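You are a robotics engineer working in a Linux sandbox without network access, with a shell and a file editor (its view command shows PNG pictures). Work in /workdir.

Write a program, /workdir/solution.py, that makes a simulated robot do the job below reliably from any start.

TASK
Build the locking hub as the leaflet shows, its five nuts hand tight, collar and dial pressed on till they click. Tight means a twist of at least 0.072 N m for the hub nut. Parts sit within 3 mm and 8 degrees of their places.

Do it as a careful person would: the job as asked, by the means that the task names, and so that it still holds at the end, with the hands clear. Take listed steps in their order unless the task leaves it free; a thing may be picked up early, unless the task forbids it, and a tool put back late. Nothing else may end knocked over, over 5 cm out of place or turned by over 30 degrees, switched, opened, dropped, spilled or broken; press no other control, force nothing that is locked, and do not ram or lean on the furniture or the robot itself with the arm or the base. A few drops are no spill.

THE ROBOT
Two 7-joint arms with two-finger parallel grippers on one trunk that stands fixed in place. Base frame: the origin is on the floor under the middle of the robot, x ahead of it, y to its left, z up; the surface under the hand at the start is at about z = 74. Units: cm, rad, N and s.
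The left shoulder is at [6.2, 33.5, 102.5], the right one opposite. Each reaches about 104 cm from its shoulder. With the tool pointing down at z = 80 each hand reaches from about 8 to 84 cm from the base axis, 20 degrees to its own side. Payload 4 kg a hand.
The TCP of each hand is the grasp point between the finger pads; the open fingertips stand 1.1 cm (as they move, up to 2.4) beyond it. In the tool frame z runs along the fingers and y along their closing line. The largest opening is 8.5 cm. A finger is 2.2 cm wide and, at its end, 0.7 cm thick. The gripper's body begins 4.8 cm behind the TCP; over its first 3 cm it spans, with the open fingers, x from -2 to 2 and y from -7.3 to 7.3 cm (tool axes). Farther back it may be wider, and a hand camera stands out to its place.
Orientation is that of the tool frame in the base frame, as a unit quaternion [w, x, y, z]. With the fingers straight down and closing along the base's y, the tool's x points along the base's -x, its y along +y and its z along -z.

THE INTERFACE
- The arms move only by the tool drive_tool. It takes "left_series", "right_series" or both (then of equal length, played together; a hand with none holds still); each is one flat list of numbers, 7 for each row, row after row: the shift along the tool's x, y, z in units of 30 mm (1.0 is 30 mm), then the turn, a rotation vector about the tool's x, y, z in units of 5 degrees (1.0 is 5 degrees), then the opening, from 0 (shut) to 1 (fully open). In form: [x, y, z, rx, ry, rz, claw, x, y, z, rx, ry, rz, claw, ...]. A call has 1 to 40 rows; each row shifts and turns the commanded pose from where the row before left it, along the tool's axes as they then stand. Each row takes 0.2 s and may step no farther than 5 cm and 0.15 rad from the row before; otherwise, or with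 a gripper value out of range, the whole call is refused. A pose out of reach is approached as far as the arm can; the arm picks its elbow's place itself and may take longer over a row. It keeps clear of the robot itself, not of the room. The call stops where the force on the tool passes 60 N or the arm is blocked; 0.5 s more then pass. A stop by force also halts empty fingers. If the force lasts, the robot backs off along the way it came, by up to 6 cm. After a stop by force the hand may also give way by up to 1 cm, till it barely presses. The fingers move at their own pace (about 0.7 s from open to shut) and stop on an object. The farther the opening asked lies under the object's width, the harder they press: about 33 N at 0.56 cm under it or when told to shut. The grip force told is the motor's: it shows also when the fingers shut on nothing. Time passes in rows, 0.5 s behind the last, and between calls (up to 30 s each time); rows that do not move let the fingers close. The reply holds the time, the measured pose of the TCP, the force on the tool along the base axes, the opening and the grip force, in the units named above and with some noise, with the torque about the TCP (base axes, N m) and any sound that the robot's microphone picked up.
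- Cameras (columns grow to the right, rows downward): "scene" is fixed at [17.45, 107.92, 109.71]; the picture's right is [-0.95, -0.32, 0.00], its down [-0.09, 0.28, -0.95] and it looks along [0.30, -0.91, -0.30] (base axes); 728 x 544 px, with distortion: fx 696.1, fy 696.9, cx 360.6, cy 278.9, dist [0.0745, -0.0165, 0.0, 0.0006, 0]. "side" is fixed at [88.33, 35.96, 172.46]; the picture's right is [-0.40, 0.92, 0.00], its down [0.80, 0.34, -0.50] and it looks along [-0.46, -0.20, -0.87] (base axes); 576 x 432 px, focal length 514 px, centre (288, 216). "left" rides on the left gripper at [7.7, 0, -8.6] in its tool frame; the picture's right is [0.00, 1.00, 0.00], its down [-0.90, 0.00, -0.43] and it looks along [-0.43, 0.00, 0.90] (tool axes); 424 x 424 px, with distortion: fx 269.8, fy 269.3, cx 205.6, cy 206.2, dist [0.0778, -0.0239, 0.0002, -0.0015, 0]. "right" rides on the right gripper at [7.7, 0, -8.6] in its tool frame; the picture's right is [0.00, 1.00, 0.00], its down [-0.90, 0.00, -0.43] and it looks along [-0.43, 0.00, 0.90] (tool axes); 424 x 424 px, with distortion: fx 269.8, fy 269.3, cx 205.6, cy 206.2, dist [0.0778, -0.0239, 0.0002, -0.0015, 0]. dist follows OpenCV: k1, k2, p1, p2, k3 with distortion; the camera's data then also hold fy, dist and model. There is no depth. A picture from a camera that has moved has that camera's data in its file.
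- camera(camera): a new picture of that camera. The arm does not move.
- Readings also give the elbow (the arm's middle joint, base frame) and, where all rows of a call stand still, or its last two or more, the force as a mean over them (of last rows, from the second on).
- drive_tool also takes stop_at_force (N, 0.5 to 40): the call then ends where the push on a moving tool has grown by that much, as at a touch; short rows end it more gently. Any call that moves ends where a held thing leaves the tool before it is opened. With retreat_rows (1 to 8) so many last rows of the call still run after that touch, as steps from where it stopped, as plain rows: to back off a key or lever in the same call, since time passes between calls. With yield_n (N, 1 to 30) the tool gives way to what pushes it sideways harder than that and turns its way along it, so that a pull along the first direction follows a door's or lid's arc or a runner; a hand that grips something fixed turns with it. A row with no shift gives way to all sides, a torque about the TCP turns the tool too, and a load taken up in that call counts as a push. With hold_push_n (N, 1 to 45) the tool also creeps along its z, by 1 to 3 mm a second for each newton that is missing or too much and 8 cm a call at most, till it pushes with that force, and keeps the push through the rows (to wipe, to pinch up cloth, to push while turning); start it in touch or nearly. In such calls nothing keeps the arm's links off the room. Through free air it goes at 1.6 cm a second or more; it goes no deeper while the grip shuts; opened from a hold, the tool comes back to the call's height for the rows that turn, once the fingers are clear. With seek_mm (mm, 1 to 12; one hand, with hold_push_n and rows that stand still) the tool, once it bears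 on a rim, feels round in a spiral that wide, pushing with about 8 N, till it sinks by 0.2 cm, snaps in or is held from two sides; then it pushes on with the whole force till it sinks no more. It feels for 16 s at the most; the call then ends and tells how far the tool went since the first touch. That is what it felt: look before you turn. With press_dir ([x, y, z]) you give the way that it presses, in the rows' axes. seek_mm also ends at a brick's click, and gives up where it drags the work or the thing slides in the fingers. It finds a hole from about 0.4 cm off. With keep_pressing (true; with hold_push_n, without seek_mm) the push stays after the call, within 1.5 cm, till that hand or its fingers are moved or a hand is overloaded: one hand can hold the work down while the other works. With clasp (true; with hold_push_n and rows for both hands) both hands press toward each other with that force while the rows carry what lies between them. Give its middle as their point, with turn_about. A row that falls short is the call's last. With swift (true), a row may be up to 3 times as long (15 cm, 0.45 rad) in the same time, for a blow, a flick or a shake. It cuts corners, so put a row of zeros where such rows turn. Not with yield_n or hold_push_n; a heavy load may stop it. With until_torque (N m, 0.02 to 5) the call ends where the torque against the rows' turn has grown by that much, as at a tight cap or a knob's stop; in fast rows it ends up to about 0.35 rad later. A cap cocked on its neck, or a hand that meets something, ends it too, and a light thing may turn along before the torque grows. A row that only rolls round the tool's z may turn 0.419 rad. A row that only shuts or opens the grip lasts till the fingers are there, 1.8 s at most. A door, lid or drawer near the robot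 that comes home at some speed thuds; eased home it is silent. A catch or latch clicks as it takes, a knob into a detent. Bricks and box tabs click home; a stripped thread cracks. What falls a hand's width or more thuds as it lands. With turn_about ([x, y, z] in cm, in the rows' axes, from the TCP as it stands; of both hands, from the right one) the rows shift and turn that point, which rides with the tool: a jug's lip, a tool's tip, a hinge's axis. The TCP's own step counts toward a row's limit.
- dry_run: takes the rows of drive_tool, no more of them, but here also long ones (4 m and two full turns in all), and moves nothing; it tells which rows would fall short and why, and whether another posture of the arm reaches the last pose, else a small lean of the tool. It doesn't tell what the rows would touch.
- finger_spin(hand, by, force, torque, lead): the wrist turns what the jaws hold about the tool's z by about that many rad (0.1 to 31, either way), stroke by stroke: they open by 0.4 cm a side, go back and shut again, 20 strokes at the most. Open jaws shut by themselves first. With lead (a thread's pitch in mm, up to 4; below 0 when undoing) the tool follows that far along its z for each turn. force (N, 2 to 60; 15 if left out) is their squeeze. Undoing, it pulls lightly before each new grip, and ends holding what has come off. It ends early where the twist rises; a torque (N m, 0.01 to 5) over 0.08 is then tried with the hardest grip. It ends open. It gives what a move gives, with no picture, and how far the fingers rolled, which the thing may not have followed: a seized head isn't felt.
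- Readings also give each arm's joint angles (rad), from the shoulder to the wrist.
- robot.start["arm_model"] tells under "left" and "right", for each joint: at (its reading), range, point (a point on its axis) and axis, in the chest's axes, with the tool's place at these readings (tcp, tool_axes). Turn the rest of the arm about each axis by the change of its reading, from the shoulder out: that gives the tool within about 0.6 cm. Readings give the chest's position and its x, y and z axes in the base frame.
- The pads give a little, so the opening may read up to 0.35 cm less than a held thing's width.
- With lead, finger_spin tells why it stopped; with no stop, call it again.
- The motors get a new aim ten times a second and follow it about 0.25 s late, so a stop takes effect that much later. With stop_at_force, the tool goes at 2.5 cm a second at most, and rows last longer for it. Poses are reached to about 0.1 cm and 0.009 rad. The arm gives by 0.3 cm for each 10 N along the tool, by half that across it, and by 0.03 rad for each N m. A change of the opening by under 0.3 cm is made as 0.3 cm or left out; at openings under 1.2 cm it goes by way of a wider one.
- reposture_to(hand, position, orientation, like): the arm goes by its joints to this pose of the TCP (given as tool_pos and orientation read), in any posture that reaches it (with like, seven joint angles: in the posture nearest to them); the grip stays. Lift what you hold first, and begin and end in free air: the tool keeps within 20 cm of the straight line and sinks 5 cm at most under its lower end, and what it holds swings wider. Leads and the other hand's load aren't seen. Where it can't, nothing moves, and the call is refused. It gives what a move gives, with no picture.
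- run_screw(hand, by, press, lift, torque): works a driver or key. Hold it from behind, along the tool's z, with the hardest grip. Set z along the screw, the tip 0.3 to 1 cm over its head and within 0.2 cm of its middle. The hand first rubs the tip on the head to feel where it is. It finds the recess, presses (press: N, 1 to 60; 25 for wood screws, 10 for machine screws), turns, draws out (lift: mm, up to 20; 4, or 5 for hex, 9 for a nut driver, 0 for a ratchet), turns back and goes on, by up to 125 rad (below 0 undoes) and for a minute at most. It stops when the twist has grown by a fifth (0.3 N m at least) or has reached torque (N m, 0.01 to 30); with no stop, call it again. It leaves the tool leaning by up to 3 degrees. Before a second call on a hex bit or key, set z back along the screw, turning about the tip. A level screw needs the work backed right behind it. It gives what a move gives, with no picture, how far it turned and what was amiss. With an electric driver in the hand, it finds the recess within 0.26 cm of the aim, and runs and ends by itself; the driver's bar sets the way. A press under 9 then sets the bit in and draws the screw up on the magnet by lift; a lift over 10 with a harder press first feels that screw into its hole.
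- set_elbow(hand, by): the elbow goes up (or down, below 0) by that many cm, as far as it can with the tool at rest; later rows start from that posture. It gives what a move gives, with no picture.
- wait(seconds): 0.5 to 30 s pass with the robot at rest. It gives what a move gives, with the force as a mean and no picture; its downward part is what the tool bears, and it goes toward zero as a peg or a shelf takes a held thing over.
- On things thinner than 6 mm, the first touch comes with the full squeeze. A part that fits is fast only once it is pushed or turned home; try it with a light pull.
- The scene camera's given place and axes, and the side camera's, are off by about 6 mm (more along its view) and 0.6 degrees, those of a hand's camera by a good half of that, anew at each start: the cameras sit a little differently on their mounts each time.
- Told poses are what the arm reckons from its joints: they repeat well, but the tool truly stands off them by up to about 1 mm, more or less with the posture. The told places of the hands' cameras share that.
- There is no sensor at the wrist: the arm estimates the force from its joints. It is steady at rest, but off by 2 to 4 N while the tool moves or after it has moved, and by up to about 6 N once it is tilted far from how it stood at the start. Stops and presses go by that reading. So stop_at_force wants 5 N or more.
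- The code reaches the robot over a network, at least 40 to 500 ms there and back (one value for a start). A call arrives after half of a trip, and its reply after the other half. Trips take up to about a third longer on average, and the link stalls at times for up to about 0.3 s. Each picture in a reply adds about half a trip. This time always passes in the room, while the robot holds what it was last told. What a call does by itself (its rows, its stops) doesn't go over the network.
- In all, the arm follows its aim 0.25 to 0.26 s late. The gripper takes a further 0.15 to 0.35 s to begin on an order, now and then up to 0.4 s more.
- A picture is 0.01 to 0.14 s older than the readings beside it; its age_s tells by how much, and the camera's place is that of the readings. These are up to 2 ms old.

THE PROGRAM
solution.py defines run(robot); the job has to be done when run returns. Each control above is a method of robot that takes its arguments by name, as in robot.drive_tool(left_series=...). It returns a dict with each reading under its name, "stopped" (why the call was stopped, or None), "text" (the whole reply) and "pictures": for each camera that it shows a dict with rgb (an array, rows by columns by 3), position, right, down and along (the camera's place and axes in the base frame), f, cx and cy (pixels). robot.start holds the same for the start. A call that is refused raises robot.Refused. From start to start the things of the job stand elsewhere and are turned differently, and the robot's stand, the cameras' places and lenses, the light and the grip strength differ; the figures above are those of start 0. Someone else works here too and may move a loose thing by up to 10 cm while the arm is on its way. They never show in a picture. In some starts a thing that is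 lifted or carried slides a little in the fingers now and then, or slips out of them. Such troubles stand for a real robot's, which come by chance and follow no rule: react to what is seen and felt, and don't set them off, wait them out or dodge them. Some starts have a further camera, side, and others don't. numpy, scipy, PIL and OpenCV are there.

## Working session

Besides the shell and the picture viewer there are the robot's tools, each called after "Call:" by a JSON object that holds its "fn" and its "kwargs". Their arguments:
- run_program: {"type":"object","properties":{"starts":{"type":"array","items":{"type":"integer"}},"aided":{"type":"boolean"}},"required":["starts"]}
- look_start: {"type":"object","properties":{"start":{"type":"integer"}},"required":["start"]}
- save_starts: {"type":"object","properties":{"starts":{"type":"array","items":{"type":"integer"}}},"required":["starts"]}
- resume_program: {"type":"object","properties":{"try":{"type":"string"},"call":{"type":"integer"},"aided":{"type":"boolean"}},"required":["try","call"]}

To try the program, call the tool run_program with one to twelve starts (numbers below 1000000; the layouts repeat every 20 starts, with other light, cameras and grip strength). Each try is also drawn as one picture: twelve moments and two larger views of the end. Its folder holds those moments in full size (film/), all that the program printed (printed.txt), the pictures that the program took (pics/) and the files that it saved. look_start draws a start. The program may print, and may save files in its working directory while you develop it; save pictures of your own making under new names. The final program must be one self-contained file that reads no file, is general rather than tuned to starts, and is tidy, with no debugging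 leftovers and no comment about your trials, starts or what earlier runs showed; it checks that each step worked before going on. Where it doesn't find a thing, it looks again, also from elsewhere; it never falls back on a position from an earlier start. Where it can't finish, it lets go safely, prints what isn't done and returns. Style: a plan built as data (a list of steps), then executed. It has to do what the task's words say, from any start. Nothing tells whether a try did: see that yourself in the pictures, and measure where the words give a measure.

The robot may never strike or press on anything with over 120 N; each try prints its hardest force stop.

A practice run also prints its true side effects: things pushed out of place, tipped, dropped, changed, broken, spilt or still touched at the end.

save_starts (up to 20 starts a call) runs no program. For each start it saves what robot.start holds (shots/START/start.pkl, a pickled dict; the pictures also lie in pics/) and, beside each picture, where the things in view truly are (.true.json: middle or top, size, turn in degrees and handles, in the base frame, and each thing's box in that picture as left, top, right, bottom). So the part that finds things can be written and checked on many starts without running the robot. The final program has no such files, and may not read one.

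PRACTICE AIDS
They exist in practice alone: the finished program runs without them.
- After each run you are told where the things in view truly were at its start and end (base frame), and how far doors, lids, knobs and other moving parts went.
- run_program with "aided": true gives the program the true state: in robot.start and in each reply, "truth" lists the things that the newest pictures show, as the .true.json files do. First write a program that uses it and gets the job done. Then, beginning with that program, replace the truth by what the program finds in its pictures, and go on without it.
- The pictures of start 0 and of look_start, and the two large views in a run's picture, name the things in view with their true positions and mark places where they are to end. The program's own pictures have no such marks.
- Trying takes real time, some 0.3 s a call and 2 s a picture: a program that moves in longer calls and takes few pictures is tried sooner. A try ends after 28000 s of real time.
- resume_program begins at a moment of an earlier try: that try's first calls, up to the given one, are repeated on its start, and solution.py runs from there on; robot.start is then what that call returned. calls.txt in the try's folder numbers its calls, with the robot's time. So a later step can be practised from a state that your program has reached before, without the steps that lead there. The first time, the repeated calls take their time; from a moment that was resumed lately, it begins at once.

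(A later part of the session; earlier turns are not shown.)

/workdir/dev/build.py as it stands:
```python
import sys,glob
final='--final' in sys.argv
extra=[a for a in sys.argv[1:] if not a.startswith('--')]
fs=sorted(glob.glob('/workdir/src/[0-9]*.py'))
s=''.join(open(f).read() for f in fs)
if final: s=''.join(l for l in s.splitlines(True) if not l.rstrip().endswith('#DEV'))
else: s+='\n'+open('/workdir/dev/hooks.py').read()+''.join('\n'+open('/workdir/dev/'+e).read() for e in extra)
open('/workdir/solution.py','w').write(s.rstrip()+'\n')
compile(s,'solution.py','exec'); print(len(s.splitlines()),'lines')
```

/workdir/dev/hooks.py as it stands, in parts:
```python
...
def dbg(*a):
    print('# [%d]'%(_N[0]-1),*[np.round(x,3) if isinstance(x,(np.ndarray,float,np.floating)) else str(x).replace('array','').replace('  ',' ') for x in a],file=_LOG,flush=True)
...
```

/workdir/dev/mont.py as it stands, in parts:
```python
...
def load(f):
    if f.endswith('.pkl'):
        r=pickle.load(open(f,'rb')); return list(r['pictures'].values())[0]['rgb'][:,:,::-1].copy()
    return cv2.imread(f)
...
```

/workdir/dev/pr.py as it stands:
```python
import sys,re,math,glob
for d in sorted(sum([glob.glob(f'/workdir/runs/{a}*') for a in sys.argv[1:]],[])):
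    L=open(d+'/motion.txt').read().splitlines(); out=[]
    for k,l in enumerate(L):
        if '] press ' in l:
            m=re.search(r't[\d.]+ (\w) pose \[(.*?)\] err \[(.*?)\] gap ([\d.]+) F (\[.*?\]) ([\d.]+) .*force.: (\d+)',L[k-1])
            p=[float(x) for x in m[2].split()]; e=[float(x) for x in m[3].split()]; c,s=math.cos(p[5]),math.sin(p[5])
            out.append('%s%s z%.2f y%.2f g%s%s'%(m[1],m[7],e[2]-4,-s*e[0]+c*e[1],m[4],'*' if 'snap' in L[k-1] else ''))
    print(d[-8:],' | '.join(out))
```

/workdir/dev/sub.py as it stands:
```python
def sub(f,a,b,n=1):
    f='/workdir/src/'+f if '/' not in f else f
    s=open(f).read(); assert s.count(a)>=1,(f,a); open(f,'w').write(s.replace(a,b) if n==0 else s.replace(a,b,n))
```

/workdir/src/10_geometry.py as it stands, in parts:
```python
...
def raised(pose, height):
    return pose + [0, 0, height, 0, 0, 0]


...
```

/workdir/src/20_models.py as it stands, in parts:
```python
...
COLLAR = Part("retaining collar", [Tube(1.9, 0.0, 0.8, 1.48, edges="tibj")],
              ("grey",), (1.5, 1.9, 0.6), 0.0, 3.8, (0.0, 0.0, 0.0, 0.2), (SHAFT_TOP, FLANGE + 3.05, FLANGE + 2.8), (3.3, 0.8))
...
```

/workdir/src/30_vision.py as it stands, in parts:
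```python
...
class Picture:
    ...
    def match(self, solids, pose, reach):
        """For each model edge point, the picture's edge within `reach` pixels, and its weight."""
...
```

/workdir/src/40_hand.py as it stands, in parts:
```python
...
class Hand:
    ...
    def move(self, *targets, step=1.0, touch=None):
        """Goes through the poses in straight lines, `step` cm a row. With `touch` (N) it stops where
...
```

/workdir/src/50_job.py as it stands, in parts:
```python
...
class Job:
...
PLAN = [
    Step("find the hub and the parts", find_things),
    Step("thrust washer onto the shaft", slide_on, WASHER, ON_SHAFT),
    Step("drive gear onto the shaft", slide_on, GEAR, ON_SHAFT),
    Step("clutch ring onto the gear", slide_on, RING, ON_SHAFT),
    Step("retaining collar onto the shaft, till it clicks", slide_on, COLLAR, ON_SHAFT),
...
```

```bash
cd /workdir && python dev/pr.py 019 026 | cut -c1-260; ls runs | tail -30; grep -n "press" runs/026*107*/motion.txt | head -5
```

```text
_start84 l25 z0.00 y-0.12 g3.08* | r25 z-0.01 y0.04 g1.8*
_start85 l25 z0.03 y0.00 g3.12* | r25 z-0.04 y0.02 g1.81*
_start86 l25 z0.05 y-0.06 g2.73* | r25 z-0.01 y-0.03 g1.78*
_start87 l25 z0.02 y-0.03 g2.74* | r25 z0.06 y0.03 g1.85*
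_start88 l25 z0.03 y-0.00 g2.84* | r25 z0.03 y0.06 g1.48*
_start89 l25 z0.15 y-0.06 g3.08 | l40 z0.03 y0.04 g2.81* | r25 z0.00 y0.07 g1.84*
start102 l25 z0.11 y-0.29 g2.95 | l40 z-0.09 y-0.10 g3.48* | r25 z-0.03 y0.06 g1.8*
start103 l25 z0.06 y-0.09 g3.52* | r25 z-0.02 y0.08 g1.76*
start104 l25 z0.09 y-0.05 g2.92* | r25 z0.02 y-0.01 g1.8*
start105 l25 z0.12 y-0.10 g2.32* | r25 z0.04 y-0.03 g1.08*
start106 l25 z0.06 y-0.02 g2.96* | r25 z0.05 y0.06 g1.8*
start107 l25 z-0.06 y-0.31 g3.88* | r25 z0.04 y0.05 g1.8*
start108 l25 z0.07 y-0.09 g2.9* | r25 z0.00 y-0.01 g1.05*
start109 l25 z0.04 y-0.25 g3.68 | l40 z0.15 y-0.40 g2.84 | l40 z-0.05 y-0.07 g4.2* | r25 z0.01 y0.02 g1.04*
start110 r25 z0.02 y0.09 g3.04* | r25 z-0.04 y0.11 g1.8*
start111 l25 z0.04 y-0.09 g3.16 | l40 z-0.01 y-0.03 g3.35 | l40 z0.00 y-0.16 g3.35 | r25 z0.02 y0.02 g2.97* | r25 z-0.05 y0.02 g1.81*
start112 l25 z0.05 y-0.04 g2.92* | r25 z-0.04 y0.11 g1.8*
start113 l25 z0.07 y-0.07 g2.89* | r25 z0.01 y0.12 g1.77*
020_start94
020_start95
021_start100
021_start101
021_start96
021_start97
021_start98
021_start99
022_start97
022_start99
023_start100
023_start101
023_start96
023_start97
023_start98
023_start99
024_start96
025_start98
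026_start102
026_start103
026_start104
026_start105
026_start106
026_start107
026_start108
026_start109
026_start110
026_start111
026_start112
026_start113
214:# [41] press 25 [ 0.294 -0.086 -0.056  0.002 -0.003  0.001] snap
759:# [119] press 25 [0.048 0.046 0.04  0.    0.003 0.001] snap
```

```bash
cd /workdir && awk '/retaining collar onto/{c++} c>=1{print} /TROUBLE/{if(c>=2)exit}' runs/026_start111/motion.txt | sed -e 's/ q \[[^]]*\]//' | cut -c1-230 | tail -42
```

```text
c120   pic 38
# true in hand [ 0.075  0.021 -2.53 ] tilt 0 yaw -2.537
# [38] held [ 0.091  0.014 -2.518  0.    -0.041  0.   ] 0.765 3.75
c121 t229.8 l pose [28.47  44.68  81.18  -0.     0.     1.996] err [ 0.02   0.04  -0.016 -0.     0.     0.   ] gap 3.75 F [-0.5, -1.7, -1.3] 37.4 {} | 
c122 t236.7 l pose [42.48   0.96  89.5   -0.031  0.012  1.26 ] err [-0.02  -0.027 -0.1    0.008 -0.     0.003] gap 3.75 F [-0.4, -1.4, -0.6] 36.8 {} | 
c123   pic 39
# true in hand [ 0.019 -0.041 -2.5  ] tilt 2 yaw -2.534
# [39] held [ 0.101  0.017 -2.533  0.    -0.047  0.   ] 0.762 3.75
c124 t239.2 l pose [42.57   1.06  86.88  -0.051  0.012  1.253] err [ 0.065  0.069  0.045 -0.006 -0.002 -0.004] gap 3.75 F [0.7, -2.7, -0.1] 36.8 {'stop_at_force': 8} | 
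c125   pic 40
# true in hand [ 0.061 -0.039 -2.48 ] tilt 3 yaw -2.527
# [40] held [ 0.117  0.013 -2.542  0.001 -0.051  0.   ] 0.777 3.75
# [40] hub now [ 0.008  0.026 -0.06   0.     0.     0.   ] 0.773
c126 t241.4 l pose [42.44   0.94  86.17  -0.045  0.014  1.258] err [-0.066 -0.074 -0.015  0.004 -0.001  0.001] gap 3.75 F [0.1, -2.1, 0.3] 36.9 {'stop_at_force': 8} | 
c127 t242.7 l pose [42.59   1.02  85.82  -0.046  0.016  1.258] err [0.084 0.006 0.035 0.002 0.001 0.001] gap 3.75 F [-0.2, -1.9, -0.3] 36.5 {'stop_at_force': 8} | 
# [40] miss [0.084 0.006 0.035 0.002 0.001 0.001]
c128 t244.8 l pose [42.51   1.07  84.68  -0.055  0.017  1.26 ] err [ 0.004  0.056 -0.055 -0.006  0.002  0.003] gap 3.75 F [0.3, 1.3, 2.0] 36.5 {'stop_at_force': 10} | 
# [40] lowered [ 0.004  0.056 -0.055 -0.006  0.002  0.003]
c129 t246.4 l pose [42.4    1.01  84.69  -0.055  0.017  1.26 ] err [-0.106 -0.004 -0.045 -0.006  0.002  0.003] gap 4.56 F [-0.4, -1.1, 0.2] 0.1 {} | 
c130 t247.7 l pose [42.52   1.07  86.65  -0.056  0.016  1.26 ] err [ 0.086 -0.047  0.    -0.002 -0.001  0.   ] gap 4.56 F [-1.0, -1.2, -0.6] 0.0 {} | 
c131 t249.1 l pose [42.47   1.05  88.61  -0.056  0.016  1.263] err [-0.05  -0.02   0.103 -0.    -0.     0.003] gap 8.53 F [0.0, -2.1, -1.5] 0.0 {} | 
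c132 t250.4 l pose [42.47   1.04  90.4    0.001 -0.002  1.103] err [-0.014  0.06  -0.1    0.001 -0.002 -0.008] gap 8.53 F [0.7, -1.1, -0.3] 0.0 {} | 
c133   pic 41
# [41] seated retaining collar [-0.015  0.011  0.019 -0.002 -0.005  0.   ] 0.811
c134 t252.9 l pose [42.48   0.95  89.58   0.006  0.002  1.26 ] err [-0.004 -0.03  -0.056  0.006  0.002  0.003] gap 3.35 F [0.0, -1.3, 0.1] 0.1 {} | 
c135 t255.1 l pose [42.46   1.01  86.36  -0.002 -0.001  1.26 ] err [-0.024  0.03   0.024 -0.002 -0.001  0.003] gap 3.35 F [0.1, -1.4, 0.5] 0.0 {'stop_at_force': 8} | 
c136 t256.6 l pose [42.55   0.96  85.65  -0.002 -0.001  1.251] err [ 0.066 -0.02   0.014 -0.002 -0.001 -0.005] gap 3.35 F [-0.1, -1.8, 1.2] 0.1 {'stop_at_force': 8} | 
c137 t260.2 l pose [42.55   0.88  85.18   0.001  0.008  1.253] err [ 0.066 -0.1    4.044  0.001  0.008 -0.004] gap 3.16 F [-0.7, 0.5, 12.5] 7.7 {'stop_at_force': 25} | stopped in row 13 (left hand): the force on the tool changed b
# [41] press 25 [ 0.066 -0.1    0.044  0.001  0.008 -0.004] 
c138 t261.9 l pose [42.54   0.95  86.29  -0.    -0.003  1.26 ] err [-0.01   0.07  -0.69  -0.002 -0.011  0.007] gap 3.32 F [0.4, -1.6, -0.8] 0.0 {} | 
c139 t263.0 l pose [42.47   0.93  86.38  -0.005  0.004  1.253] err [-0.014 -0.05   0.044 -0.005  0.004 -0.004] gap 3.32 F [-0.4, -2.3, -0.4] 0.1 {'stop_at_force': 8} | 
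c140 t264.5 l pose [42.48   1.05  85.58   0.001 -0.004  1.251] err [-0.004  0.07  -0.056  0.001 -0.004 -0.005] gap 3.32 F [-0.7, -1.2, 0.7] 0.1 {'stop_at_force': 8} | 
c141 t268.6 l pose [42.53   1.01  85.13   0.003  0.007  1.254] err [ 0.046  0.03   3.994  0.003  0.007 -0.003] gap 3.35 F [-0.5, -1.0, 4.4] 1.2 {'stop_at_force': 40} | stopped in row 16 (left hand): the force on the tool changed b
# [41] press 40 [ 0.046  0.03  -0.006  0.003  0.007 -0.003] 
c142 t270.4 l pose [42.49   1.05  86.67   0.004  0.008  1.254] err [-0.04   0.04  -0.26   0.002  0.001  0.   ] gap 3.32 F [0.2, -1.3, -1.3] 0.0 {} | 
c143 t271.6 l pose [42.46   0.97  86.36   0.001 -0.004  1.263] err [-0.024 -0.01   0.024  0.001 -0.004  0.006] gap 3.32 F [-0.2, -0.7, -0.1] 0.1 {'stop_at_force': 8} | 
c144 t273.1 l pose [42.54   0.97  85.61   0.001 -0.004  1.254] err [ 0.056 -0.01  -0.026  0.001 -0.004 -0.003] gap 3.32 F [-0.1, -1.1, 0.0] 0.1 {'stop_at_force': 8} | 
c145 t275.3 l pose [42.65   0.98  85.14  -0.004  0.009  1.253] err [ 0.166 -0.     4.004 -0.004  0.009 -0.004] gap 3.35 F [-0.8, 0.2, 3.0] 0.5 {'stop_at_force': 40} | stopped in row 7 (left hand): the force on the tool changed by 
# [41] press 40 [ 0.166 -0.     0.004 -0.004  0.009 -0.004] 
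c146 t277.0 l pose [42.53   0.91  86.87  -0.005  0.006  1.253] err [-0.12  -0.07  -0.07  -0.    -0.003  0.   ] gap 3.32 F [-0.8, -1.8, -1.9] 0.1 {} | 
c147 t278.4 l pose [42.57   0.96  88.39  -0.005  0.006  1.253] err [0.04 0.05 0.02 0.   0.   0.  ] gap 3.32 F [-0.9, -0.5, -0.8] 0.1 {} | 
## call 147 t 278.4 retaining collar onto the shaft, till it clicks TROUBLE no click was heard
```

```bash
cd /workdir && sed -n 195,218p runs/026_start107/motion.txt | sed -e 's/ q \[[^]]*\]//' | cut -c1-330
```

```text
c124   pic 40
# true in hand [ 0.031 -0.029 -2.511] tilt 3 yaw 0.126
# [40] held [ 0.119  0.032 -2.509  0.    -0.051  0.   ] 0.775 3.75
# [40] hub now [-0.032  0.011 -0.005  0.     0.     0.   ] 0.796
c125 t190.2 l pose [52.5    0.95  86.23  -0.047  0.018  1.253] err [-0.018 -0.067  0.023  0.002  0.002 -0.001] gap 3.75 F [-0.9, -0.2, 2.8] 34.7 {'stop_at_force': 8} | 
c126 t191.4 l pose [52.52   1.02  85.86  -0.047  0.018  1.253] err [ 0.002  0.003  0.053  0.002  0.002 -0.001] gap 3.75 F [-0.2, -1.1, 2.3] 34.9 {'stop_at_force': 8} | 
# [40] miss [ 0.002  0.003  0.053  0.002  0.002 -0.001]
c127 t193.2 l pose [52.54   1.07  84.75  -0.047  0.018  1.253] err [ 0.022  0.053 -0.007  0.002  0.002 -0.001] gap 3.75 F [0.6, -0.2, 2.0] 34.3 {'stop_at_force': 10} | 
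# [40] lowered [ 0.022  0.053 -0.007  0.002  0.002 -0.001]
c128 t194.3 l pose [52.52   1.07  84.82  -0.047  0.008  1.253] err [ 0.002  0.053  0.063  0.001 -0.008 -0.001] gap 4.56 F [1.0, -0.1, 1.4] 0.1 {} | 
c129 t195.3 l pose [52.49   1.12  86.75  -0.047  0.008  1.253] err [-0.045 -0.042 -0.005  0.     0.     0.   ] gap 4.53 F [0.1, 1.8, 1.2] 0.1 {} | 
c130 t196.3 l pose [52.57   1.17  88.49  -0.049  0.006  1.253] err [ 0.08   0.05  -0.04  -0.002 -0.001  0.   ] gap 8.53 F [0.2, 0.4, 1.3] 0.0 {} | 
c131 t197.2 l pose [52.5    1.03  90.55  -0.001  0.002  1.228] err [-0.016  0.024  0.05  -0.001  0.002 -0.002] gap 8.53 F [0.1, -0.9, 2.7] 0.1 {} | 
c132   pic 41
# [41] seated retaining collar [-0.006  0.     0.095  0.002 -0.006  0.   ] 0.902
c133 t198.9 l pose [52.51   0.91  89.58  -0.001  0.002  1.253] err [-0.006 -0.096 -0.056 -0.001  0.002 -0.001] gap 3.32 F [1.3, 0.6, 1.4] 0.0 {} | 
c134 t200.8 l pose [52.48   1.05  86.33  -0.001  0.004  1.253] err [-0.036  0.044 -0.006 -0.001  0.004 -0.001] gap 3.32 F [0.3, -0.2, 2.6] 0.0 {'stop_at_force': 8} | 
c135 t202.0 l pose [52.49   1.05  85.64  -0.001 -0.006  1.263] err [-0.026  0.044  0.004 -0.001 -0.006  0.009] gap 3.32 F [-1.2, 0.2, 1.7] 0.1 {'stop_at_force': 8} | 
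c136 t204.6 l pose [52.81   0.92  85.08   0.002 -0.003  1.254] err [ 0.294 -0.086  3.944  0.002 -0.003  0.001] gap 3.88 F [2.2, 0.0, 0.3] 0.0 {'stop_at_force': 25} | heard: snap stops so far: 1, the hardest at 60 N stopped in row 10 (left hand): the force on the tool passed its limit at 60 N (the readings are from after the stop
# [41] press 25 [ 0.294 -0.086 -0.056  0.002 -0.003  0.001] snap
c137 t205.9 l pose [52.79   0.95  86.93   0.002 -0.003  1.254] err [-0.02  0.03  0.05  0.    0.    0.  ] gap 3.32 F [0.0, -0.2, -0.4] 0.0 {} | stops so far: 1, the hardest at 60 N
c138 t206.9 l pose [52.77   0.96  88.44   0.002 -0.003  1.254] err [-0.02  0.01  0.01  0.    0.   -0.  ] gap 3.32 F [-1.1, -0.4, 0.5] 0.0 {} | stops so far: 1, the hardest at 60 N
## call 138 t 206.9 hub body over the studs 
c139 t210.3 l pose [54.26  41.19  83.63  -0.003 -0.     1.736] err [-0.081  0.051 -0.138 -0.003 -0.    -0.001] gap 3.32 F [-0.6, -1.3, 1.4] 0.0 {} | stops so far: 1, the hardest at 60 N
```

```bash
cd /workdir && cat > dev/pc.py <<'E'
import sys,re,glob,pickle
for d in sorted(sum([glob.glob(f'/workdir/runs/{a}*') for a in sys.argv[1:]],[])):
    for l in open(d+'/motion.txt'):
        m=re.match(r'# \[(\d+)\] seated retaining collar (.*)',l)
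        if m:
            try: T=pickle.load(open(d+'/p%03d.pkl'%int(m[1]),'rb'))['truth']
            except Exception as e: T=None
            t=[ (x['centre'],x.get('tilt')) for x in T or [] if x['name']=='retaining collar']
            print(d[-12:],m[2],t)
E
python dev/pc.py 019 021 026; ls runs/026_start111 | head -20; sed -n 125,150p runs/026_start111/calls.txt
```

```text
/019_start84 [-0.017  0.007  0.113 -0.003 -0.004  0.   ] 0.754 [([57.5, 11.0, 82.6], 0)]
/019_start85 [-0.016  0.008  0.057 -0.001 -0.005  0.   ] 0.78 [([47.5, 6.0, 82.6], 0)]
/019_start86 [ 0.015 -0.006  0.076  0.002  0.002  0.   ] 0.894 [([47.5, 1.0, 82.6], 0)]
/019_start87 [-0.008  0.004  0.083  0.001 -0.004  0.   ] 0.887 [([52.5, 1.0, 82.6], 0)]
/019_start88 [ 0.001  0.005  0.11  -0.004  0.     0.   ] 0.845 [([47.5, 11.0, 82.6], 0)]
/019_start89 [-0.012  0.009  0.064  0.001 -0.006  0.   ] 0.836 [([42.5, 1.0, 82.6], 0)]
021_start100 [-0.008 -0.003  0.098  0.001 -0.002  0.   ] 0.825 [([47.5, 11.0, 82.6], 0)]
021_start101 [ 0.012 -0.     0.073 -0.003  0.004  0.   ] 0.815 [([47.5, 11.0, 82.6], 0)]
/021_start96 [ 0.001 -0.     0.068 -0.001 -0.001  0.   ] 0.805 [([52.5, 11.0, 82.6], 0)]
/021_start97 [-0.014  0.007  0.066  0.002 -0.004  0.   ] 0.839 [([47.5, 6.0, 82.6], 0)]
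/021_start99 [-0.01   0.004  0.074 -0.001 -0.004  0.   ] 0.845 [([42.5, 1.0, 82.6], 0)]
026_start102 [ 0.002 -0.003  0.112 -0.     0.     0.   ] 0.889 [([42.5, 11.0, 82.6], 0)]
026_start103 [ 0.002  0.001  0.021  0.004 -0.006  0.   ] 0.867 [([47.5, -4.0, 82.6], 0)]
026_start104 [ 0.003 -0.002  0.082  0.001 -0.     0.   ] 0.766 [([57.5, 11.0, 82.6], 0)]
026_start105 [-0.006 -0.004  0.055  0.004 -0.003  0.   ] 0.874 [([47.5, 6.0, 82.6], 0)]
026_start106 [-0.009  0.007  0.041 -0.004 -0.002  0.   ] 0.767 [([47.5, 1.0, 82.6], 0)]
026_start107 [-0.006  0.     0.095  0.002 -0.006  0.   ] 0.902 [([52.5, 1.0, 82.6], 0)]
026_start108 [ 0.005 -0.002  0.053 -0.     0.001  0.   ] 0.845 [([47.5, 11.0, 82.6], 0)]
026_start109 [-0.011  0.005  0.087  0.001 -0.002  0.   ] 0.905 [([42.5, 1.0, 82.6], 0)]
026_start110 [0.01  0.003 0.07  0.003 0.003 0.   ] 0.698 [([42.5, 11.1, 82.6], 0)]
026_start111 [-0.015  0.011  0.019 -0.002 -0.005  0.   ] 0.811 [([42.5, 1.0, 82.6], 0)]
026_start111 [-0.005 -0.003  0.066 -0.003 -0.005  0.   ] 0.747 [([42.5, 1.0, 82.6], 0)]
026_start112 [-0.01   0.007  0.062 -0.003 -0.004  0.   ] 0.736 [([52.5, 1.0, 82.6], 0)]
026_start113 [-0.002  0.     0.078  0.003 -0.004  0.   ] 0.864 [([52.5, 6.0, 82.6], 0)]
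calls.txt
film
film.png
motion.txt
p000.pkl
p001.pkl
p002.pkl
p003.pkl
p004.pkl
p005.pkl
p006.pkl
p007.pkl
p008.pkl
p009.pkl
p010.pkl
p011.pkl
p012.pkl
p013.pkl
p014.pkl
p015.pkl
125 239.6 s camera
126 241.4 s drive_tool
127 242.7 s drive_tool
128 244.8 s drive_tool
129 246.4 s drive_tool
130 247.7 s drive_tool
131 249.1 s drive_tool
132 250.4 s drive_tool
133 250.8 s camera
134 252.9 s drive_tool
135 255.1 s drive_tool
136 256.6 s drive_tool
137 260.2 s drive_tool
138 261.9 s drive_tool
139 263.0 s drive_tool
140 264.5 s drive_tool
141 268.6 s drive_tool
142 270.4 s drive_tool
143 271.6 s drive_tool
144 273.1 s drive_tool
145 275.3 s drive_tool
146 277.0 s drive_tool
147 278.4 s drive_tool
148 279.8 s drive_tool
149 284.6 s drive_tool
150 288.3 s drive_tool
```

```bash
cd /workdir && cat > dev/x6.py <<'E'
_lower=Job.lower
def lower(self,hand,target):
    _lower(self,hand,target)
    if hand.part is COLLAR:
        for force in (25,40):
            if 'snap' in self.sounds: break
            hand.move(raised(target,-3.0),step=0.2,touch=force)
            dbg('held press',force,hand.pose-target,hand.gap,self.sounds[-1])
            hand.move(raised(hand.pose,0.1),step=0.2)
Job.lower=lower
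_run=run
def run(robot):
    PLAN[:]=PLAN[:5]
    _run(robot)
E
cd dev && python -c "
from sub import sub
sub('20_models.py','(3.3, 0.8))','(3.1, 0.8))')" && cd .. && python dev/build.py x6.py
```

```text
1724 lines
```

Call:
{"fn": "run_program", "kwargs": {"starts": [102,104,107,109,111,89], "aided": true}}

```text
start 102: the program ran to its end; ended at 245 s after 146 calls; force stops 0; side effects: none; picture: runs/027_start102/film.png
truly, at the start (base frame, cm): thrust washer middle [54.4, -15.8, 77.2], turned -105.0 degrees; drive gear middle [27.9, 34.5, 75.2], turned -53.0 degrees; clutch ring middle [50.6, 32.0, 74.7], turned 109.0 degrees; hub body middle [27.9, 17.9, 75.7], turned 71.0 degrees; hub cover middle [47.3, 45.2, 74.6], turned 154.0 degrees; stud spacer middle [51.1, -5.2, 77.2], turned -105.0 degrees; stud spacer middle [49.8, -10.0, 77.2], turned -105.0 degrees; stud spacer middle [48.5, -14.8, 77.2], turned -105.0 degrees; stud spacer middle [57.4, -5.7, 77.2], turned -105.0 degrees; stud spacer middle [56.2, -9.9, 77.2], turned -105.0 degrees; retaining collar middle [35.3, 43.8, 74.4], turned -32.0 degrees; hub nut middle [31.3, -10.0, 74.6], turned -153.0 degrees; hub nut middle [43.6, -30.7, 74.6], turned 170.0 degrees; hub nut middle [24.9, 7.3, 74.6], turned 102.0 degrees; hub nut middle [27.6, -11.4, 74.6], turned 149.0 degrees; hub nut middle [46.0, -25.7, 74.6], turned 147.0 degrees
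truly, at the end (base frame, cm): thrust washer middle [42.5, 11.0, 79.4], turned -118.0 degrees; drive gear middle [42.5, 11.0, 80.8], turned -113.0 degrees; clutch ring middle [42.6, 11.0, 81.3], turned 101.0 degrees; hub body middle [27.9, 17.9, 75.7], turned 71.0 degrees; hub cover middle [47.3, 45.2, 74.6], turned 154.0 degrees; stud spacer middle [51.1, -5.2, 77.2], turned -105.0 degrees; stud spacer middle [49.8, -10.0, 77.2], turned -105.0 degrees; stud spacer middle [48.5, -14.8, 77.2], turned -105.0 degrees; stud spacer middle [57.4, -5.7, 77.2], turned -105.0 degrees; stud spacer middle [56.2, -9.9, 77.2], turned -105.0 degrees; retaining collar middle [42.5, 11.0, 82.4], turned -63.0 degrees; hub nut middle [31.3, -10.0, 74.6], turned -153.0 degrees; hub nut middle [24.9, 7.3, 74.6], turned 102.0 degrees; hub nut middle [27.6, -11.4, 74.6], turned 149.0 degrees; hub dial middle [33.4, -26.9, 75.5], turned 69.0 degrees
The hub is built.

start 104: the program ran to its end; ended at 209 s after 136 calls; force stops 0; side effects: none; picture: runs/027_start104/film.png
truly, at the start (base frame, cm): thrust washer middle [65.9, -16.0, 77.2], turned -87.0 degrees; drive gear middle [43.0, 26.2, 75.2], turned -121.0 degrees; clutch ring middle [46.6, 38.5, 74.7], turned -30.0 degrees; hub body middle [60.2, 30.3, 75.7], turned -80.0 degrees; hub cover middle [65.3, 50.0, 74.6], turned 48.0 degrees; stud spacer middle [59.5, -6.9, 77.2], turned -87.0 degrees; stud spacer middle [59.7, -11.9, 77.2], turned -87.0 degrees; stud spacer middle [59.9, -16.9, 77.2], turned -87.0 degrees; stud spacer middle [65.6, -5.4, 77.2], turned -87.0 degrees; stud spacer middle [65.8, -9.8, 77.2], turned -87.0 degrees; retaining collar middle [41.6, 13.6, 74.4], turned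 -153.0 degrees; hub nut middle [58.8, 21.5, 74.6], turned -22.0 degrees; hub nut middle [52.8, -27.7, 74.6], turned -70.0 degrees; hub nut middle [64.9, 1.2, 74.6], turned 47.0 degrees; hub nut middle [68.3, 4.7, 74.6], turned 87.0 degrees; hub nut middle [61.0, -23.5, 74.6], turned -76.0 degrees
truly, at the end (base frame, cm): thrust washer middle [57.5, 11.0, 79.4], turned -57.0 degrees; drive gear middle [57.5, 11.0, 80.8], turned -128.0 degrees; clutch ring middle [57.5, 11.0, 81.3], turned -50.0 degrees; hub body middle [60.2, 30.3, 75.7], turned -80.0 degrees; hub cover middle [65.3, 50.0, 74.6], turned 48.0 degrees; stud spacer middle [59.5, -6.9, 77.2], turned -87.0 degrees; stud spacer middle [59.7, -11.9, 77.2], turned -87.0 degrees; stud spacer middle [59.9, -16.9, 77.2], turned -87.0 degrees; stud spacer middle [65.6, -5.4, 77.2], turned -87.0 degrees; stud spacer middle [65.8, -9.8, 77.2], turned -87.0 degrees; retaining collar middle [57.5, 11.0, 82.4], turned -138.0 degrees; hub nut middle [58.8, 21.5, 74.6], turned -22.0 degrees; hub nut middle [52.8, -27.7, 74.6], turned -70.0 degrees; hub nut middle [64.9, 1.2, 74.6], turned 47.0 degrees; hub nut middle [68.3, 4.7, 74.6], turned 87.0 degrees; hub nut middle [61.0, -23.5, 74.6], turned -76.0 degrees
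The hub is built.

start 107: the program ran to its end; ended at 219 s after 144 calls; force stops 0; side effects: none; picture: runs/027_start107/film.png
truly, at the start (base frame, cm): thrust washer middle [65.6, -27.0, 77.2], turned -72.0 degrees; drive gear middle [37.1, -8.0, 75.2], turned 176.0 degrees; clutch ring middle [36.4, 33.8, 74.7], turned 27.0 degrees; hub body middle [58.5, 41.9, 75.7], turned -79.0 degrees; hub cover middle [35.1, 14.4, 74.6], turned -177.0 degrees; stud spacer middle [56.9, -20.0, 77.2], turned -72.0 degrees; stud spacer middle [58.5, -24.8, 77.2], turned -72.0 degrees; stud spacer middle [60.1, -29.5, 77.2], turned -72.0 degrees; stud spacer middle [62.4, -16.9, 77.2], turned -72.0 degrees; stud spacer middle [63.8, -21.1, 77.2], turned -72.0 degrees; retaining collar middle [46.9, 19.5, 74.4], turned 76.0 degrees; hub nut middle [63.1, -8.5, 74.6], turned 138.0 degrees; hub nut middle [57.6, -10.1, 74.6], turned 138.0 degrees; hub nut middle [38.5, -22.7, 74.6], turned 55.0 degrees; hub nut middle [36.6, -31.0, 74.6], turned 4.0 degrees; hub nut middle [42.2, -42.0, 74.6], turned 178.0 degrees
truly, at the end (base frame, cm): thrust washer middle [52.5, 1.0, 79.4], turned -57.0 degrees; drive gear middle [52.5, 1.0, 80.8], turned 149.0 degrees; clutch ring middle [52.5, 1.0, 81.3], turned 7.0 degrees; hub body middle [58.5, 41.9, 75.7], turned -79.0 degrees; hub cover middle [35.1, 14.4, 74.6], turned -177.0 degrees; stud spacer middle [56.9, -20.0, 77.2], turned -72.0 degrees; stud spacer middle [58.5, -24.8, 77.2], turned -72.0 degrees; stud spacer middle [60.1, -29.5, 77.2], turned -72.0 degrees; stud spacer middle [62.4, -16.9, 77.2], turned -72.0 degrees; stud spacer middle [63.8, -21.1, 77.2], turned -72.0 degrees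; retaining collar middle [52.5, 1.0, 82.4], turned 84.0 degrees; hub nut middle [63.1, -8.5, 74.6], turned 138.0 degrees; hub nut middle [57.6, -10.1, 74.6], turned 138.0 degrees; hub nut middle [38.5, -22.7, 74.6], turned 55.0 degrees; hub nut middle [36.6, -31.0, 74.6], turned 4.0 degrees; hub nut middle [42.2, -42.0, 74.6], turned 178.0 degrees
The hub is built.

start 109: the program ran to its end; ended at 206 s after 137 calls; force stops 0; side effects: none; picture: runs/027_start109/film.png
truly, at the start (base frame, cm): thrust washer middle [55.8, -23.1, 77.2], turned -68.0 degrees; drive gear middle [55.8, 9.7, 75.2], turned 99.0 degrees; clutch ring middle [51.5, 20.5, 74.7], turned 157.0 degrees; hub body middle [44.0, 32.7, 75.7], turned 93.0 degrees; hub cover middle [29.2, 20.3, 74.6], turned -14.0 degrees; stud spacer middle [46.7, -16.6, 77.2], turned -68.0 degrees; stud spacer middle [48.6, -21.2, 77.2], turned -68.0 degrees; stud spacer middle [50.4, -25.8, 77.2], turned -68.0 degrees; stud spacer middle [52.0, -13.1, 77.2], turned -68.0 degrees; stud spacer middle [53.6, -17.2, 77.2], turned -68.0 degrees; retaining collar middle [22.5, 8.9, 74.4], turned 26.0 degrees; hub nut middle [29.1, -8.3, 74.6], turned 62.0 degrees; hub nut middle [36.2, -28.2, 74.6], turned 158.0 degrees; hub nut middle [35.0, -35.7, 74.6], turned -120.0 degrees; hub nut middle [26.8, -0.4, 74.6], turned 127.0 degrees; hub nut middle [51.3, -34.2, 74.6], turned -28.0 degrees
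truly, at the end (base frame, cm): thrust washer middle [42.5, 1.0, 79.4], turned -60.0 degrees; drive gear middle [42.5, 1.0, 80.8], turned 80.0 degrees; clutch ring middle [42.5, 1.0, 81.3], turned 160.0 degrees; hub body middle [44.0, 32.7, 75.7], turned 93.0 degrees; hub cover middle [29.2, 20.3, 74.6], turned -14.0 degrees; stud spacer middle [46.7, -16.6, 77.2], turned -68.0 degrees; stud spacer middle [48.6, -21.2, 77.2], turned -68.0 degrees; stud spacer middle [50.4, -25.8, 77.2], turned -68.0 degrees; stud spacer middle [52.0, -13.1, 77.2], turned -68.0 degrees; stud spacer middle [53.6, -17.2, 77.2], turned -68.0 degrees; retaining collar middle [42.5, 1.0, 82.4], turned 57.0 degrees; hub nut middle [29.1, -8.3, 74.6], turned 62.0 degrees; hub nut middle [36.2, -28.2, 74.6], turned 158.0 degrees; hub nut middle [35.0, -35.7, 74.6], turned -120.0 degrees; hub nut middle [26.8, -0.4, 74.6], turned 127.0 degrees; hub nut middle [51.3, -34.2, 74.6], turned -28.0 degrees
The hub is built.

start 111: the program ran to its end; ended at 341 s after 166 calls; force stops 0; side effects: none; picture: runs/027_start111/film.png
truly, at the start (base frame, cm): thrust washer middle [47.2, -25.8, 77.2], turned -78.0 degrees; drive gear middle [31.8, 36.7, 75.2], turned 18.0 degrees; clutch ring middle [33.0, 21.1, 74.7], turned 66.0 degrees; hub body middle [45.3, 21.0, 75.7], turned -91.0 degrees; hub cover middle [48.0, 42.9, 74.6], turned -147.0 degrees; stud spacer middle [39.4, -17.8, 77.2], turned -78.0 degrees; stud spacer middle [40.4, -22.7, 77.2], turned -78.0 degrees; stud spacer middle [41.5, -27.6, 77.2], turned -78.0 degrees; stud spacer middle [45.2, -15.4, 77.2], turned -78.0 degrees; stud spacer middle [46.1, -19.7, 77.2], turned -78.0 degrees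; retaining collar middle [28.5, 44.7, 74.4], turned -31.0 degrees; hub nut middle [27.5, 6.7, 74.6], turned -57.0 degrees; hub nut middle [25.2, -0.9, 74.6], turned -175.0 degrees; hub nut middle [29.7, -17.7, 74.6], turned 17.0 degrees; hub nut middle [30.5, -36.0, 74.6], turned -147.0 degrees; hub nut middle [23.2, 9.8, 74.6], turned -100.0 degrees
truly, at the end (base frame, cm): thrust washer middle [42.5, 1.0, 79.4], turned -58.0 degrees; drive gear middle [42.4, 1.0, 80.8], turned -1.0 degrees; clutch ring middle [42.5, 1.0, 81.3], turned 58.0 degrees; hub body middle [45.3, 21.0, 75.7], turned -91.0 degrees; hub cover middle [48.0, 42.9, 74.6], turned -147.0 degrees; stud spacer middle [39.4, -17.8, 77.2], turned -78.0 degrees; stud spacer middle [40.4, -22.7, 77.2], turned -78.0 degrees; stud spacer middle [41.5, -27.6, 77.2], turned -78.0 degrees; stud spacer middle [45.2, -15.4, 77.2], turned -78.0 degrees; stud spacer middle [46.1, -19.7, 77.2], turned -78.0 degrees; retaining collar middle [42.5, 1.0, 82.4], turned -71.0 degrees; hub nut middle [27.5, 6.7, 74.6], turned -57.0 degrees; hub nut middle [25.2, -0.9, 74.6], turned -175.0 degrees; hub nut middle [29.7, -17.7, 74.6], turned 17.0 degrees; hub nut middle [30.5, -36.0, 74.6], turned -147.0 degrees; hub nut middle [23.2, 9.8, 74.6], turned -100.0 degrees
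clutch ring onto the gear: the clutch ring is not where it was seen
The hub is built.

start 89: the program ran to its end; ended at 358 s after 184 calls; force stops 0; side effects: none; picture: runs/027_start89/film.png
truly, at the start (base frame, cm): thrust washer middle [55.8, -23.1, 77.2], turned -68.0 degrees; drive gear middle [55.8, 9.7, 75.2], turned 99.0 degrees; clutch ring middle [51.5, 20.5, 74.7], turned 157.0 degrees; hub body middle [44.0, 32.7, 75.7], turned 93.0 degrees; hub cover middle [29.2, 20.3, 74.6], turned -14.0 degrees; stud spacer middle [46.7, -16.6, 77.2], turned -68.0 degrees; stud spacer middle [48.6, -21.2, 77.2], turned -68.0 degrees; stud spacer middle [50.4, -25.8, 77.2], turned -68.0 degrees; stud spacer middle [52.0, -13.1, 77.2], turned -68.0 degrees; stud spacer middle [53.6, -17.2, 77.2], turned -68.0 degrees; retaining collar middle [22.5, 8.9, 74.4], turned 26.0 degrees; hub nut middle [29.1, -8.3, 74.6], turned 62.0 degrees; hub nut middle [36.2, -28.2, 74.6], turned 158.0 degrees; hub nut middle [35.0, -35.7, 74.6], turned -120.0 degrees; hub nut middle [26.8, -0.4, 74.6], turned 127.0 degrees; hub nut middle [51.3, -34.2, 74.6], turned -28.0 degrees
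truly, at the end (base frame, cm): thrust washer middle [42.5, 1.0, 79.4], turned 50.0 degrees; drive gear middle [42.5, 1.0, 80.8], turned 80.0 degrees; clutch ring middle [42.5, 1.1, 81.3], turned 158.0 degrees; hub body middle [44.0, 32.7, 75.7], turned 93.0 degrees; hub cover middle [29.2, 20.3, 74.6], turned -14.0 degrees; stud spacer middle [46.7, -16.6, 77.2], turned -68.0 degrees; stud spacer middle [48.6, -21.2, 77.2], turned -68.0 degrees; stud spacer middle [50.4, -25.8, 77.2], turned -68.0 degrees; stud spacer middle [52.0, -13.1, 77.2], turned -68.0 degrees; stud spacer middle [53.6, -17.2, 77.2], turned -68.0 degrees; retaining collar middle [42.5, 1.0, 82.4], turned 58.0 degrees; hub nut middle [29.1, -8.3, 74.6], turned 62.0 degrees; hub nut middle [36.2, -28.2, 74.6], turned 158.0 degrees; hub nut middle [35.0, -35.7, 74.6], turned -120.0 degrees; hub nut middle [26.8, -0.4, 74.6], turned 127.0 degrees; hub nut middle [51.3, -34.2, 74.6], turned -28.0 degrees
clutch ring onto the gear: the clutch ring has left the fingers
The hub is built.
```

```bash
cd /workdir && for d in runs/027*; do echo $d; grep -B1 -A1 "press" $d/motion.txt | sed -e 's/ q \[[^]]*\]//' | cut -c1-260; grep "seated retaining" $d/motion.txt; done
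```

```text
runs/027_start102
c130 t220.0 l pose [42.52  11.01  84.33  -0.029  0.009  1.26 ] err [ 0.004 -0.035  2.594  0.005 -0.002  0.001] gap 3.67 F [-0.5, 0.2, 0.1] 36.0 {'stop_at_force': 25} | stopped in row 10 (left hand): the force on the tool changed by as much as was asked; the co
# [40] held press 25 [ 0.004 -0.035 -0.406  0.005 -0.002  0.001] 3.67 
c131 t220.9 l pose [42.53  11.02  84.43  -0.029  0.009  1.263] err [ 0.01   0.01   0.    -0.    -0.     0.003] gap 3.67 F [1.0, -0.3, -2.0] 35.4 {} | 
c132 t223.9 l pose [42.53  11.01  84.33  -0.034  0.012  1.26 ] err [ 0.014 -0.035  2.594  0.     0.002  0.001] gap 3.67 F [-0.3, 0.0, 1.4] 36.1 {'stop_at_force': 40} | stopped in row 12 (left hand): the force on the tool changed by as much as was asked; the co
# [40] held press 40 [ 0.014 -0.035 -0.406  0.     0.002  0.001] 3.67 
c133 t224.8 l pose [42.53  11.02  84.33  -0.033  0.011  1.26 ] err [ 0.     0.01  -0.1    0.001 -0.002  0.   ] gap 3.67 F [0.6, -0.4, -0.3] 35.6 {} | 
--
c142 t237.5 l pose [42.6   11.03  85.19   0.001  0.006  1.257] err [ 0.108 -0.002  4.034  0.001  0.006 -0.001] gap 2.71 F [0.2, 1.2, 2.8] 0.1 {'stop_at_force': 25} | heard: snap stopped in row 10 (left hand): the force on the tool changed by as much as was ask
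# [41] press 25 [ 0.108 -0.002  0.034  0.001  0.006 -0.001] snap
c143 t239.0 l pose [42.61  11.07  87.05   0.     0.003  1.26 ] err [ 0.01   0.04   0.06  -0.    -0.003  0.003] gap 3.12 F [0.4, -0.4, -1.4] 0.1 {} | 
# [41] seated retaining collar [ 0.005 -0.005  0.079  0.002 -0.002  0.   ] 0.878
runs/027_start104
c127 t196.4 l pose [57.5   11.05  84.44  -0.029  0.006  1.267] err [-0.04   0.052  2.71   0.004 -0.004  0.001] gap 3.81 F [1.3, 0.4, -0.6] 39.9 {'stop_at_force': 25} | heard: snap stopped in row 10 (left hand): the force on the tool changed by as much as was a
# [40] held press 25 [-0.04   0.052 -0.29   0.004 -0.004  0.001] 3.81 snap
c128 t197.2 l pose [57.5   11.06  84.44  -0.033  0.008  1.267] err [ 0.     0.01  -0.1   -0.004  0.002 -0.   ] gap 3.81 F [2.5, 2.1, -3.1] 39.6 {} | 
# [41] seated retaining collar [-0.009  0.005  0.012 -0.    -0.001  0.   ] 0.817
runs/027_start107
c128 t193.9 l pose [52.5    0.99  84.33  -0.044  0.013  1.258] err [-0.008 -0.026  2.596  0.001 -0.002  0.001] gap 3.72 F [0.2, 1.3, 1.5] 35.0 {'stop_at_force': 25} | stopped in row 11 (left hand): the force on the tool changed by as much as was asked; the com
# [40] held press 25 [-0.008 -0.026 -0.404  0.001 -0.002  0.001] 3.72 
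c129 t194.7 l pose [52.49   0.97  84.4   -0.044  0.013  1.258] err [-0.01 -0.02 -0.03  0.    0.    0.  ] gap 3.72 F [0.8, 0.5, 0.6] 35.0 {} | 
c130 t198.2 l pose [52.52   0.96  84.31  -0.044  0.013  1.258] err [ 0.012 -0.056  2.576  0.001 -0.002  0.001] gap 3.69 F [1.1, 1.7, 2.9] 34.4 {'stop_at_force': 40} | stopped in row 14 (left hand): the force on the tool changed by as much as was asked; the com
# [40] held press 40 [ 0.012 -0.056 -0.424  0.001 -0.002  0.001] 3.69 
c131 t198.9 l pose [52.52   0.96  84.31  -0.044  0.013  1.258] err [ 0.   0.  -0.1  0.   0.   0. ] gap 3.69 F [1.3, 1.4, 2.3] 34.9 {} | 
--
c140 t210.7 l pose [52.61   0.96  85.18  -0.002 -0.001  1.26 ] err [ 0.108 -0.039  4.024 -0.002 -0.001  0.003] gap 3.13 F [-0.6, 0.2, 3.0] 0.1 {'stop_at_force': 25} | heard: snap stopped in row 12 (left hand): the force on the tool changed by as much as was as
# [41] press 25 [ 0.108 -0.039  0.024 -0.002 -0.001  0.003] snap
c141 t212.1 l pose [52.49   1.01  86.99  -0.005 -0.004  1.26 ] err [-0.12   0.05   0.01  -0.003 -0.002  0.   ] gap 3.13 F [-0.2, -0.1, 0.8] 0.0 {} | 
# [41] seated retaining collar [ 0.002 -0.002  0.071  0.004 -0.003  0.   ] 0.897
runs/027_start109
c128 t194.1 l pose [42.57   1.12  84.32  -0.035  0.011  1.257] err [-0.018 -0.025  2.551  0.002 -0.    -0.001] gap 3.68 F [0.9, -0.5, 0.9] 30.5 {'stop_at_force': 25} | heard: snap stopped in row 11 (left hand): the force on the tool changed by as much as was a
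# [40] held press 25 [-0.018 -0.025 -0.449  0.002 -0.    -0.001] 3.68 snap
c129 t194.9 l pose [42.57   1.12  84.32  -0.034  0.013  1.257] err [ 0.     0.    -0.1    0.002  0.001  0.   ] gap 3.68 F [1.0, -1.3, -1.6] 30.4 {} | 
# [41] seated retaining collar [-0.006  0.006  0.031 -0.     0.     0.   ] 0.836
runs/027_start111
c157 t325.1 l pose [42.52   0.97  84.31  -0.049  0.016  1.263] err [ 0.022 -0.031  2.59   0.     0.002 -0.002] gap 3.75 F [-0.5, -1.2, -0.1] 36.4 {'stop_at_force': 25} | heard: snap stopped in row 10 (left hand): the force on the tool changed by as much as was
# [52] held press 25 [ 0.022 -0.031 -0.41   0.     0.002 -0.002] 3.75 snap
c158 t326.2 l pose [42.52   0.98  84.31  -0.052  0.014  1.263] err [ 0.     0.01  -0.1   -0.003 -0.002 -0.   ] gap 3.75 F [0.8, -2.5, -2.5] 36.9 {} | 
# [53] seated retaining collar [-0.005  0.001  0.012 -0.    -0.003  0.   ] 0.81
runs/027_start89
c164 t320.7 l pose [42.47   0.98  84.36  -0.045  0.007  1.258] err [-0.021 -0.052  2.638 -0.    -0.008  0.003] gap 3.68 F [0.9, 0.4, 0.4] 44.8 {'stop_at_force': 25} | stopped in row 10 (left hand): the force on the tool changed by as much as was asked; the com
# [53] held press 25 [-0.021 -0.052 -0.362 -0.    -0.008  0.003] 3.68 
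c165 t321.8 l pose [42.47   0.98  84.36  -0.043  0.008  1.258] err [ 0.     0.    -0.1    0.002  0.001  0.   ] gap 3.68 F [-0.1, 0.3, 0.0] 44.3 {} | 
c166 t325.2 l pose [42.5    0.98  84.35  -0.046  0.016  1.258] err [ 0.009 -0.052  2.628 -0.002  0.001  0.003] gap 3.68 F [-1.4, 1.2, 1.7] 44.8 {'stop_at_force': 40} | stopped in row 13 (left hand): the force on the tool changed by as much as was asked; the co
# [53] held press 40 [ 0.009 -0.052 -0.372 -0.002  0.001  0.003] 3.68 
c167 t326.4 l pose [42.48   0.99  84.39  -0.046  0.016  1.258] err [-0.02  0.01 -0.06  0.    0.   -0.  ] gap 3.68 F [-0.3, 1.5, -0.3] 44.2 {} | 
--
c176 t340.4 l pose [42.58   1.    85.33  -0.004 -0.001  1.254] err [ 0.093 -0.03   4.174 -0.004 -0.001 -0.001] gap 2.81 F [-1.2, 1.1, 4.0] 0.3 {'stop_at_force': 25} | stopped in row 10 (left hand): the force on the tool changed by as much as was asked; the com
# [54] press 25 [ 0.093 -0.03   0.174 -0.004 -0.001 -0.001] 
c177 t342.0 l pose [42.49   0.96  87.    -0.004  0.002  1.254] err [-0.09  -0.04  -0.13   0.     0.003  0.   ] gap 3.13 F [-1.3, 0.3, 0.0] 0.0 {} | 
--
c180 t348.4 l pose [42.5    1.1   85.17   0.006  0.002  1.257] err [0.013 0.07  4.014 0.006 0.002 0.002] gap 3.13 F [-1.5, 0.4, 3.2] 0.6 {'stop_at_force': 40} | heard: snap stopped in row 15 (left hand): the force on the tool changed by as much as was asked; t
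# [54] press 40 [0.013 0.07  0.014 0.006 0.002 0.002] snap
c181 t350.1 l pose [42.48   1.01  86.97   0.004  0.001  1.257] err [-0.02  -0.09   0.    -0.002 -0.001 -0.   ] gap 3.13 F [-0.7, -0.1, 0.1] 0.1 {} | 
# [54] seated retaining collar [-0.014  0.01   0.049 -0.    -0.003  0.   ] 0.785
```

```bash
cd /workdir && cat dev/ev.py | head -40; python dev/ev.py 026_start110 026_start103 | cut -c1-220
```

```text
import sys,re,glob
for d in sorted(sum([glob.glob(f'/workdir/runs/{a}*') for a in sys.argv[1:] if a[0]!='-'],[])):
    print('==',d.split('/')[-1])
    for l in open(d+'/motion.txt'):
        l=re.sub(r'\s+',' ',l).replace('[ ','[').replace(' ]',']')
        l=re.sub(r'(\d\.\d)\d+(?=[ \],])',lambda m:m[0] if float(m[0])<1 and False else m[0][:len(m[1])+1],l)
        if 'TROUBLE' in l: print(' T',re.sub(r'## call (\d+) t [\d.]+ (\w+ \w+).* TROUBLE',r'c\1 \2:',l)[:130]) if 'left the f' not in l or '-a' in sys.argv else 0
        elif 'CHAOS' in l: print(l[2:].replace('CHAOS','DROP'))
        elif ' search ' in l:
            m=re.match(r'# (\[\d+\]) search \w+ (\w+) (\[.*?\]) ([\d.]+) found (\[.*?\]) tilt (\d+) ([-\d.]+) true (.*)',l)
            if float(m[7])>.25 or '-a' in sys.argv: print('  ',m[1],'span',m[4],m[5],m[6],'sh',m[7],m[8])
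        elif ' grasp ' in l and 'True' in l: print('  ',l[2:].replace('grasp ','g ').replace('True ',''))
== 026_start103
   [110] g right [57.58 -1.81 78.04 0.01 -0.11 -2.98] 0.12 0.0 [3.5 0. 0.] 
   [115] span 4.8 [56.76 -1.87 74.65] 0 sh 0.66 ([56.9, -2.0, 74.6], 0) 
   [116] g left [56.93 -1.67 78.16 -0.45 0.21 1.13] 0.5 0.0 [3.38 0.90 0.] 
   [121] span 4.8 [59.91 -1.08 74.65] 0 sh 0.68 ([60.0, -1.2, 74.6], 0) 
== 026_start110
   [116] span 2.3 [27.89 -22.90 74.78] 102 sh 0.67 ([27.9, -22.9, 74.7], 99) 
   [116] g right [27.74 -23.56 78.39 -0.11 -0.03 -1.27] 0.12 0.0 [-0.90 -3.38 0.] 
   [120] span 4.8 [28.01 -22.81 74.75] 101 sh 0.68 ([28.0, -22.8, 74.7], 99) 
   [120] g right [27.83 -23.54 78.37 -0.11 -0.03 -1.27] 0.12 0.0 [-0.90 -3.38 0.] 
   [124] span 4.8 [27.85 -23.06 74.79] 96 sh 0.65 ([27.9, -23.1, 74.8], 92) 
   [124] g right [28.44 -23.15 76.58 -0. 0. -3.29] 2.89 1.6 
 T c472 nut onto: the fingers met something beside the hub nut 
   [134] span 2.3 [27.90 -23.08 74.8] 91 sh 0.61 ([27.9, -23.1, 74.8], 92) 
   [134] g right [28.49 -23.17 76.59 -0. 0. -3.28] 2.66 1.6 
 T c502 nut onto: the fingers met something beside the hub nut 
   [144] span 2.3 [27.86 -23.08 74.77] 93 sh 0.66 ([27.9, -23.1, 74.8], 92) 
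   [144] g right [28.46 -23.16 76.56 -0. 0. -3.26] 2.77 1.6 
   [148] span 2.88 [61.87 -16.33 74.65] 0 sh 0.57 ([61.9, -16.3, 74.6], 0) 
   [155] g left [53.66 8.1 76.44 -0. 0. 2.84] 1.47 1.6 
   [160] span 2.88 [58.02 21.96 74.65] 0 sh 0.78 ([58.0, 22.0, 74.6], 0) 
```

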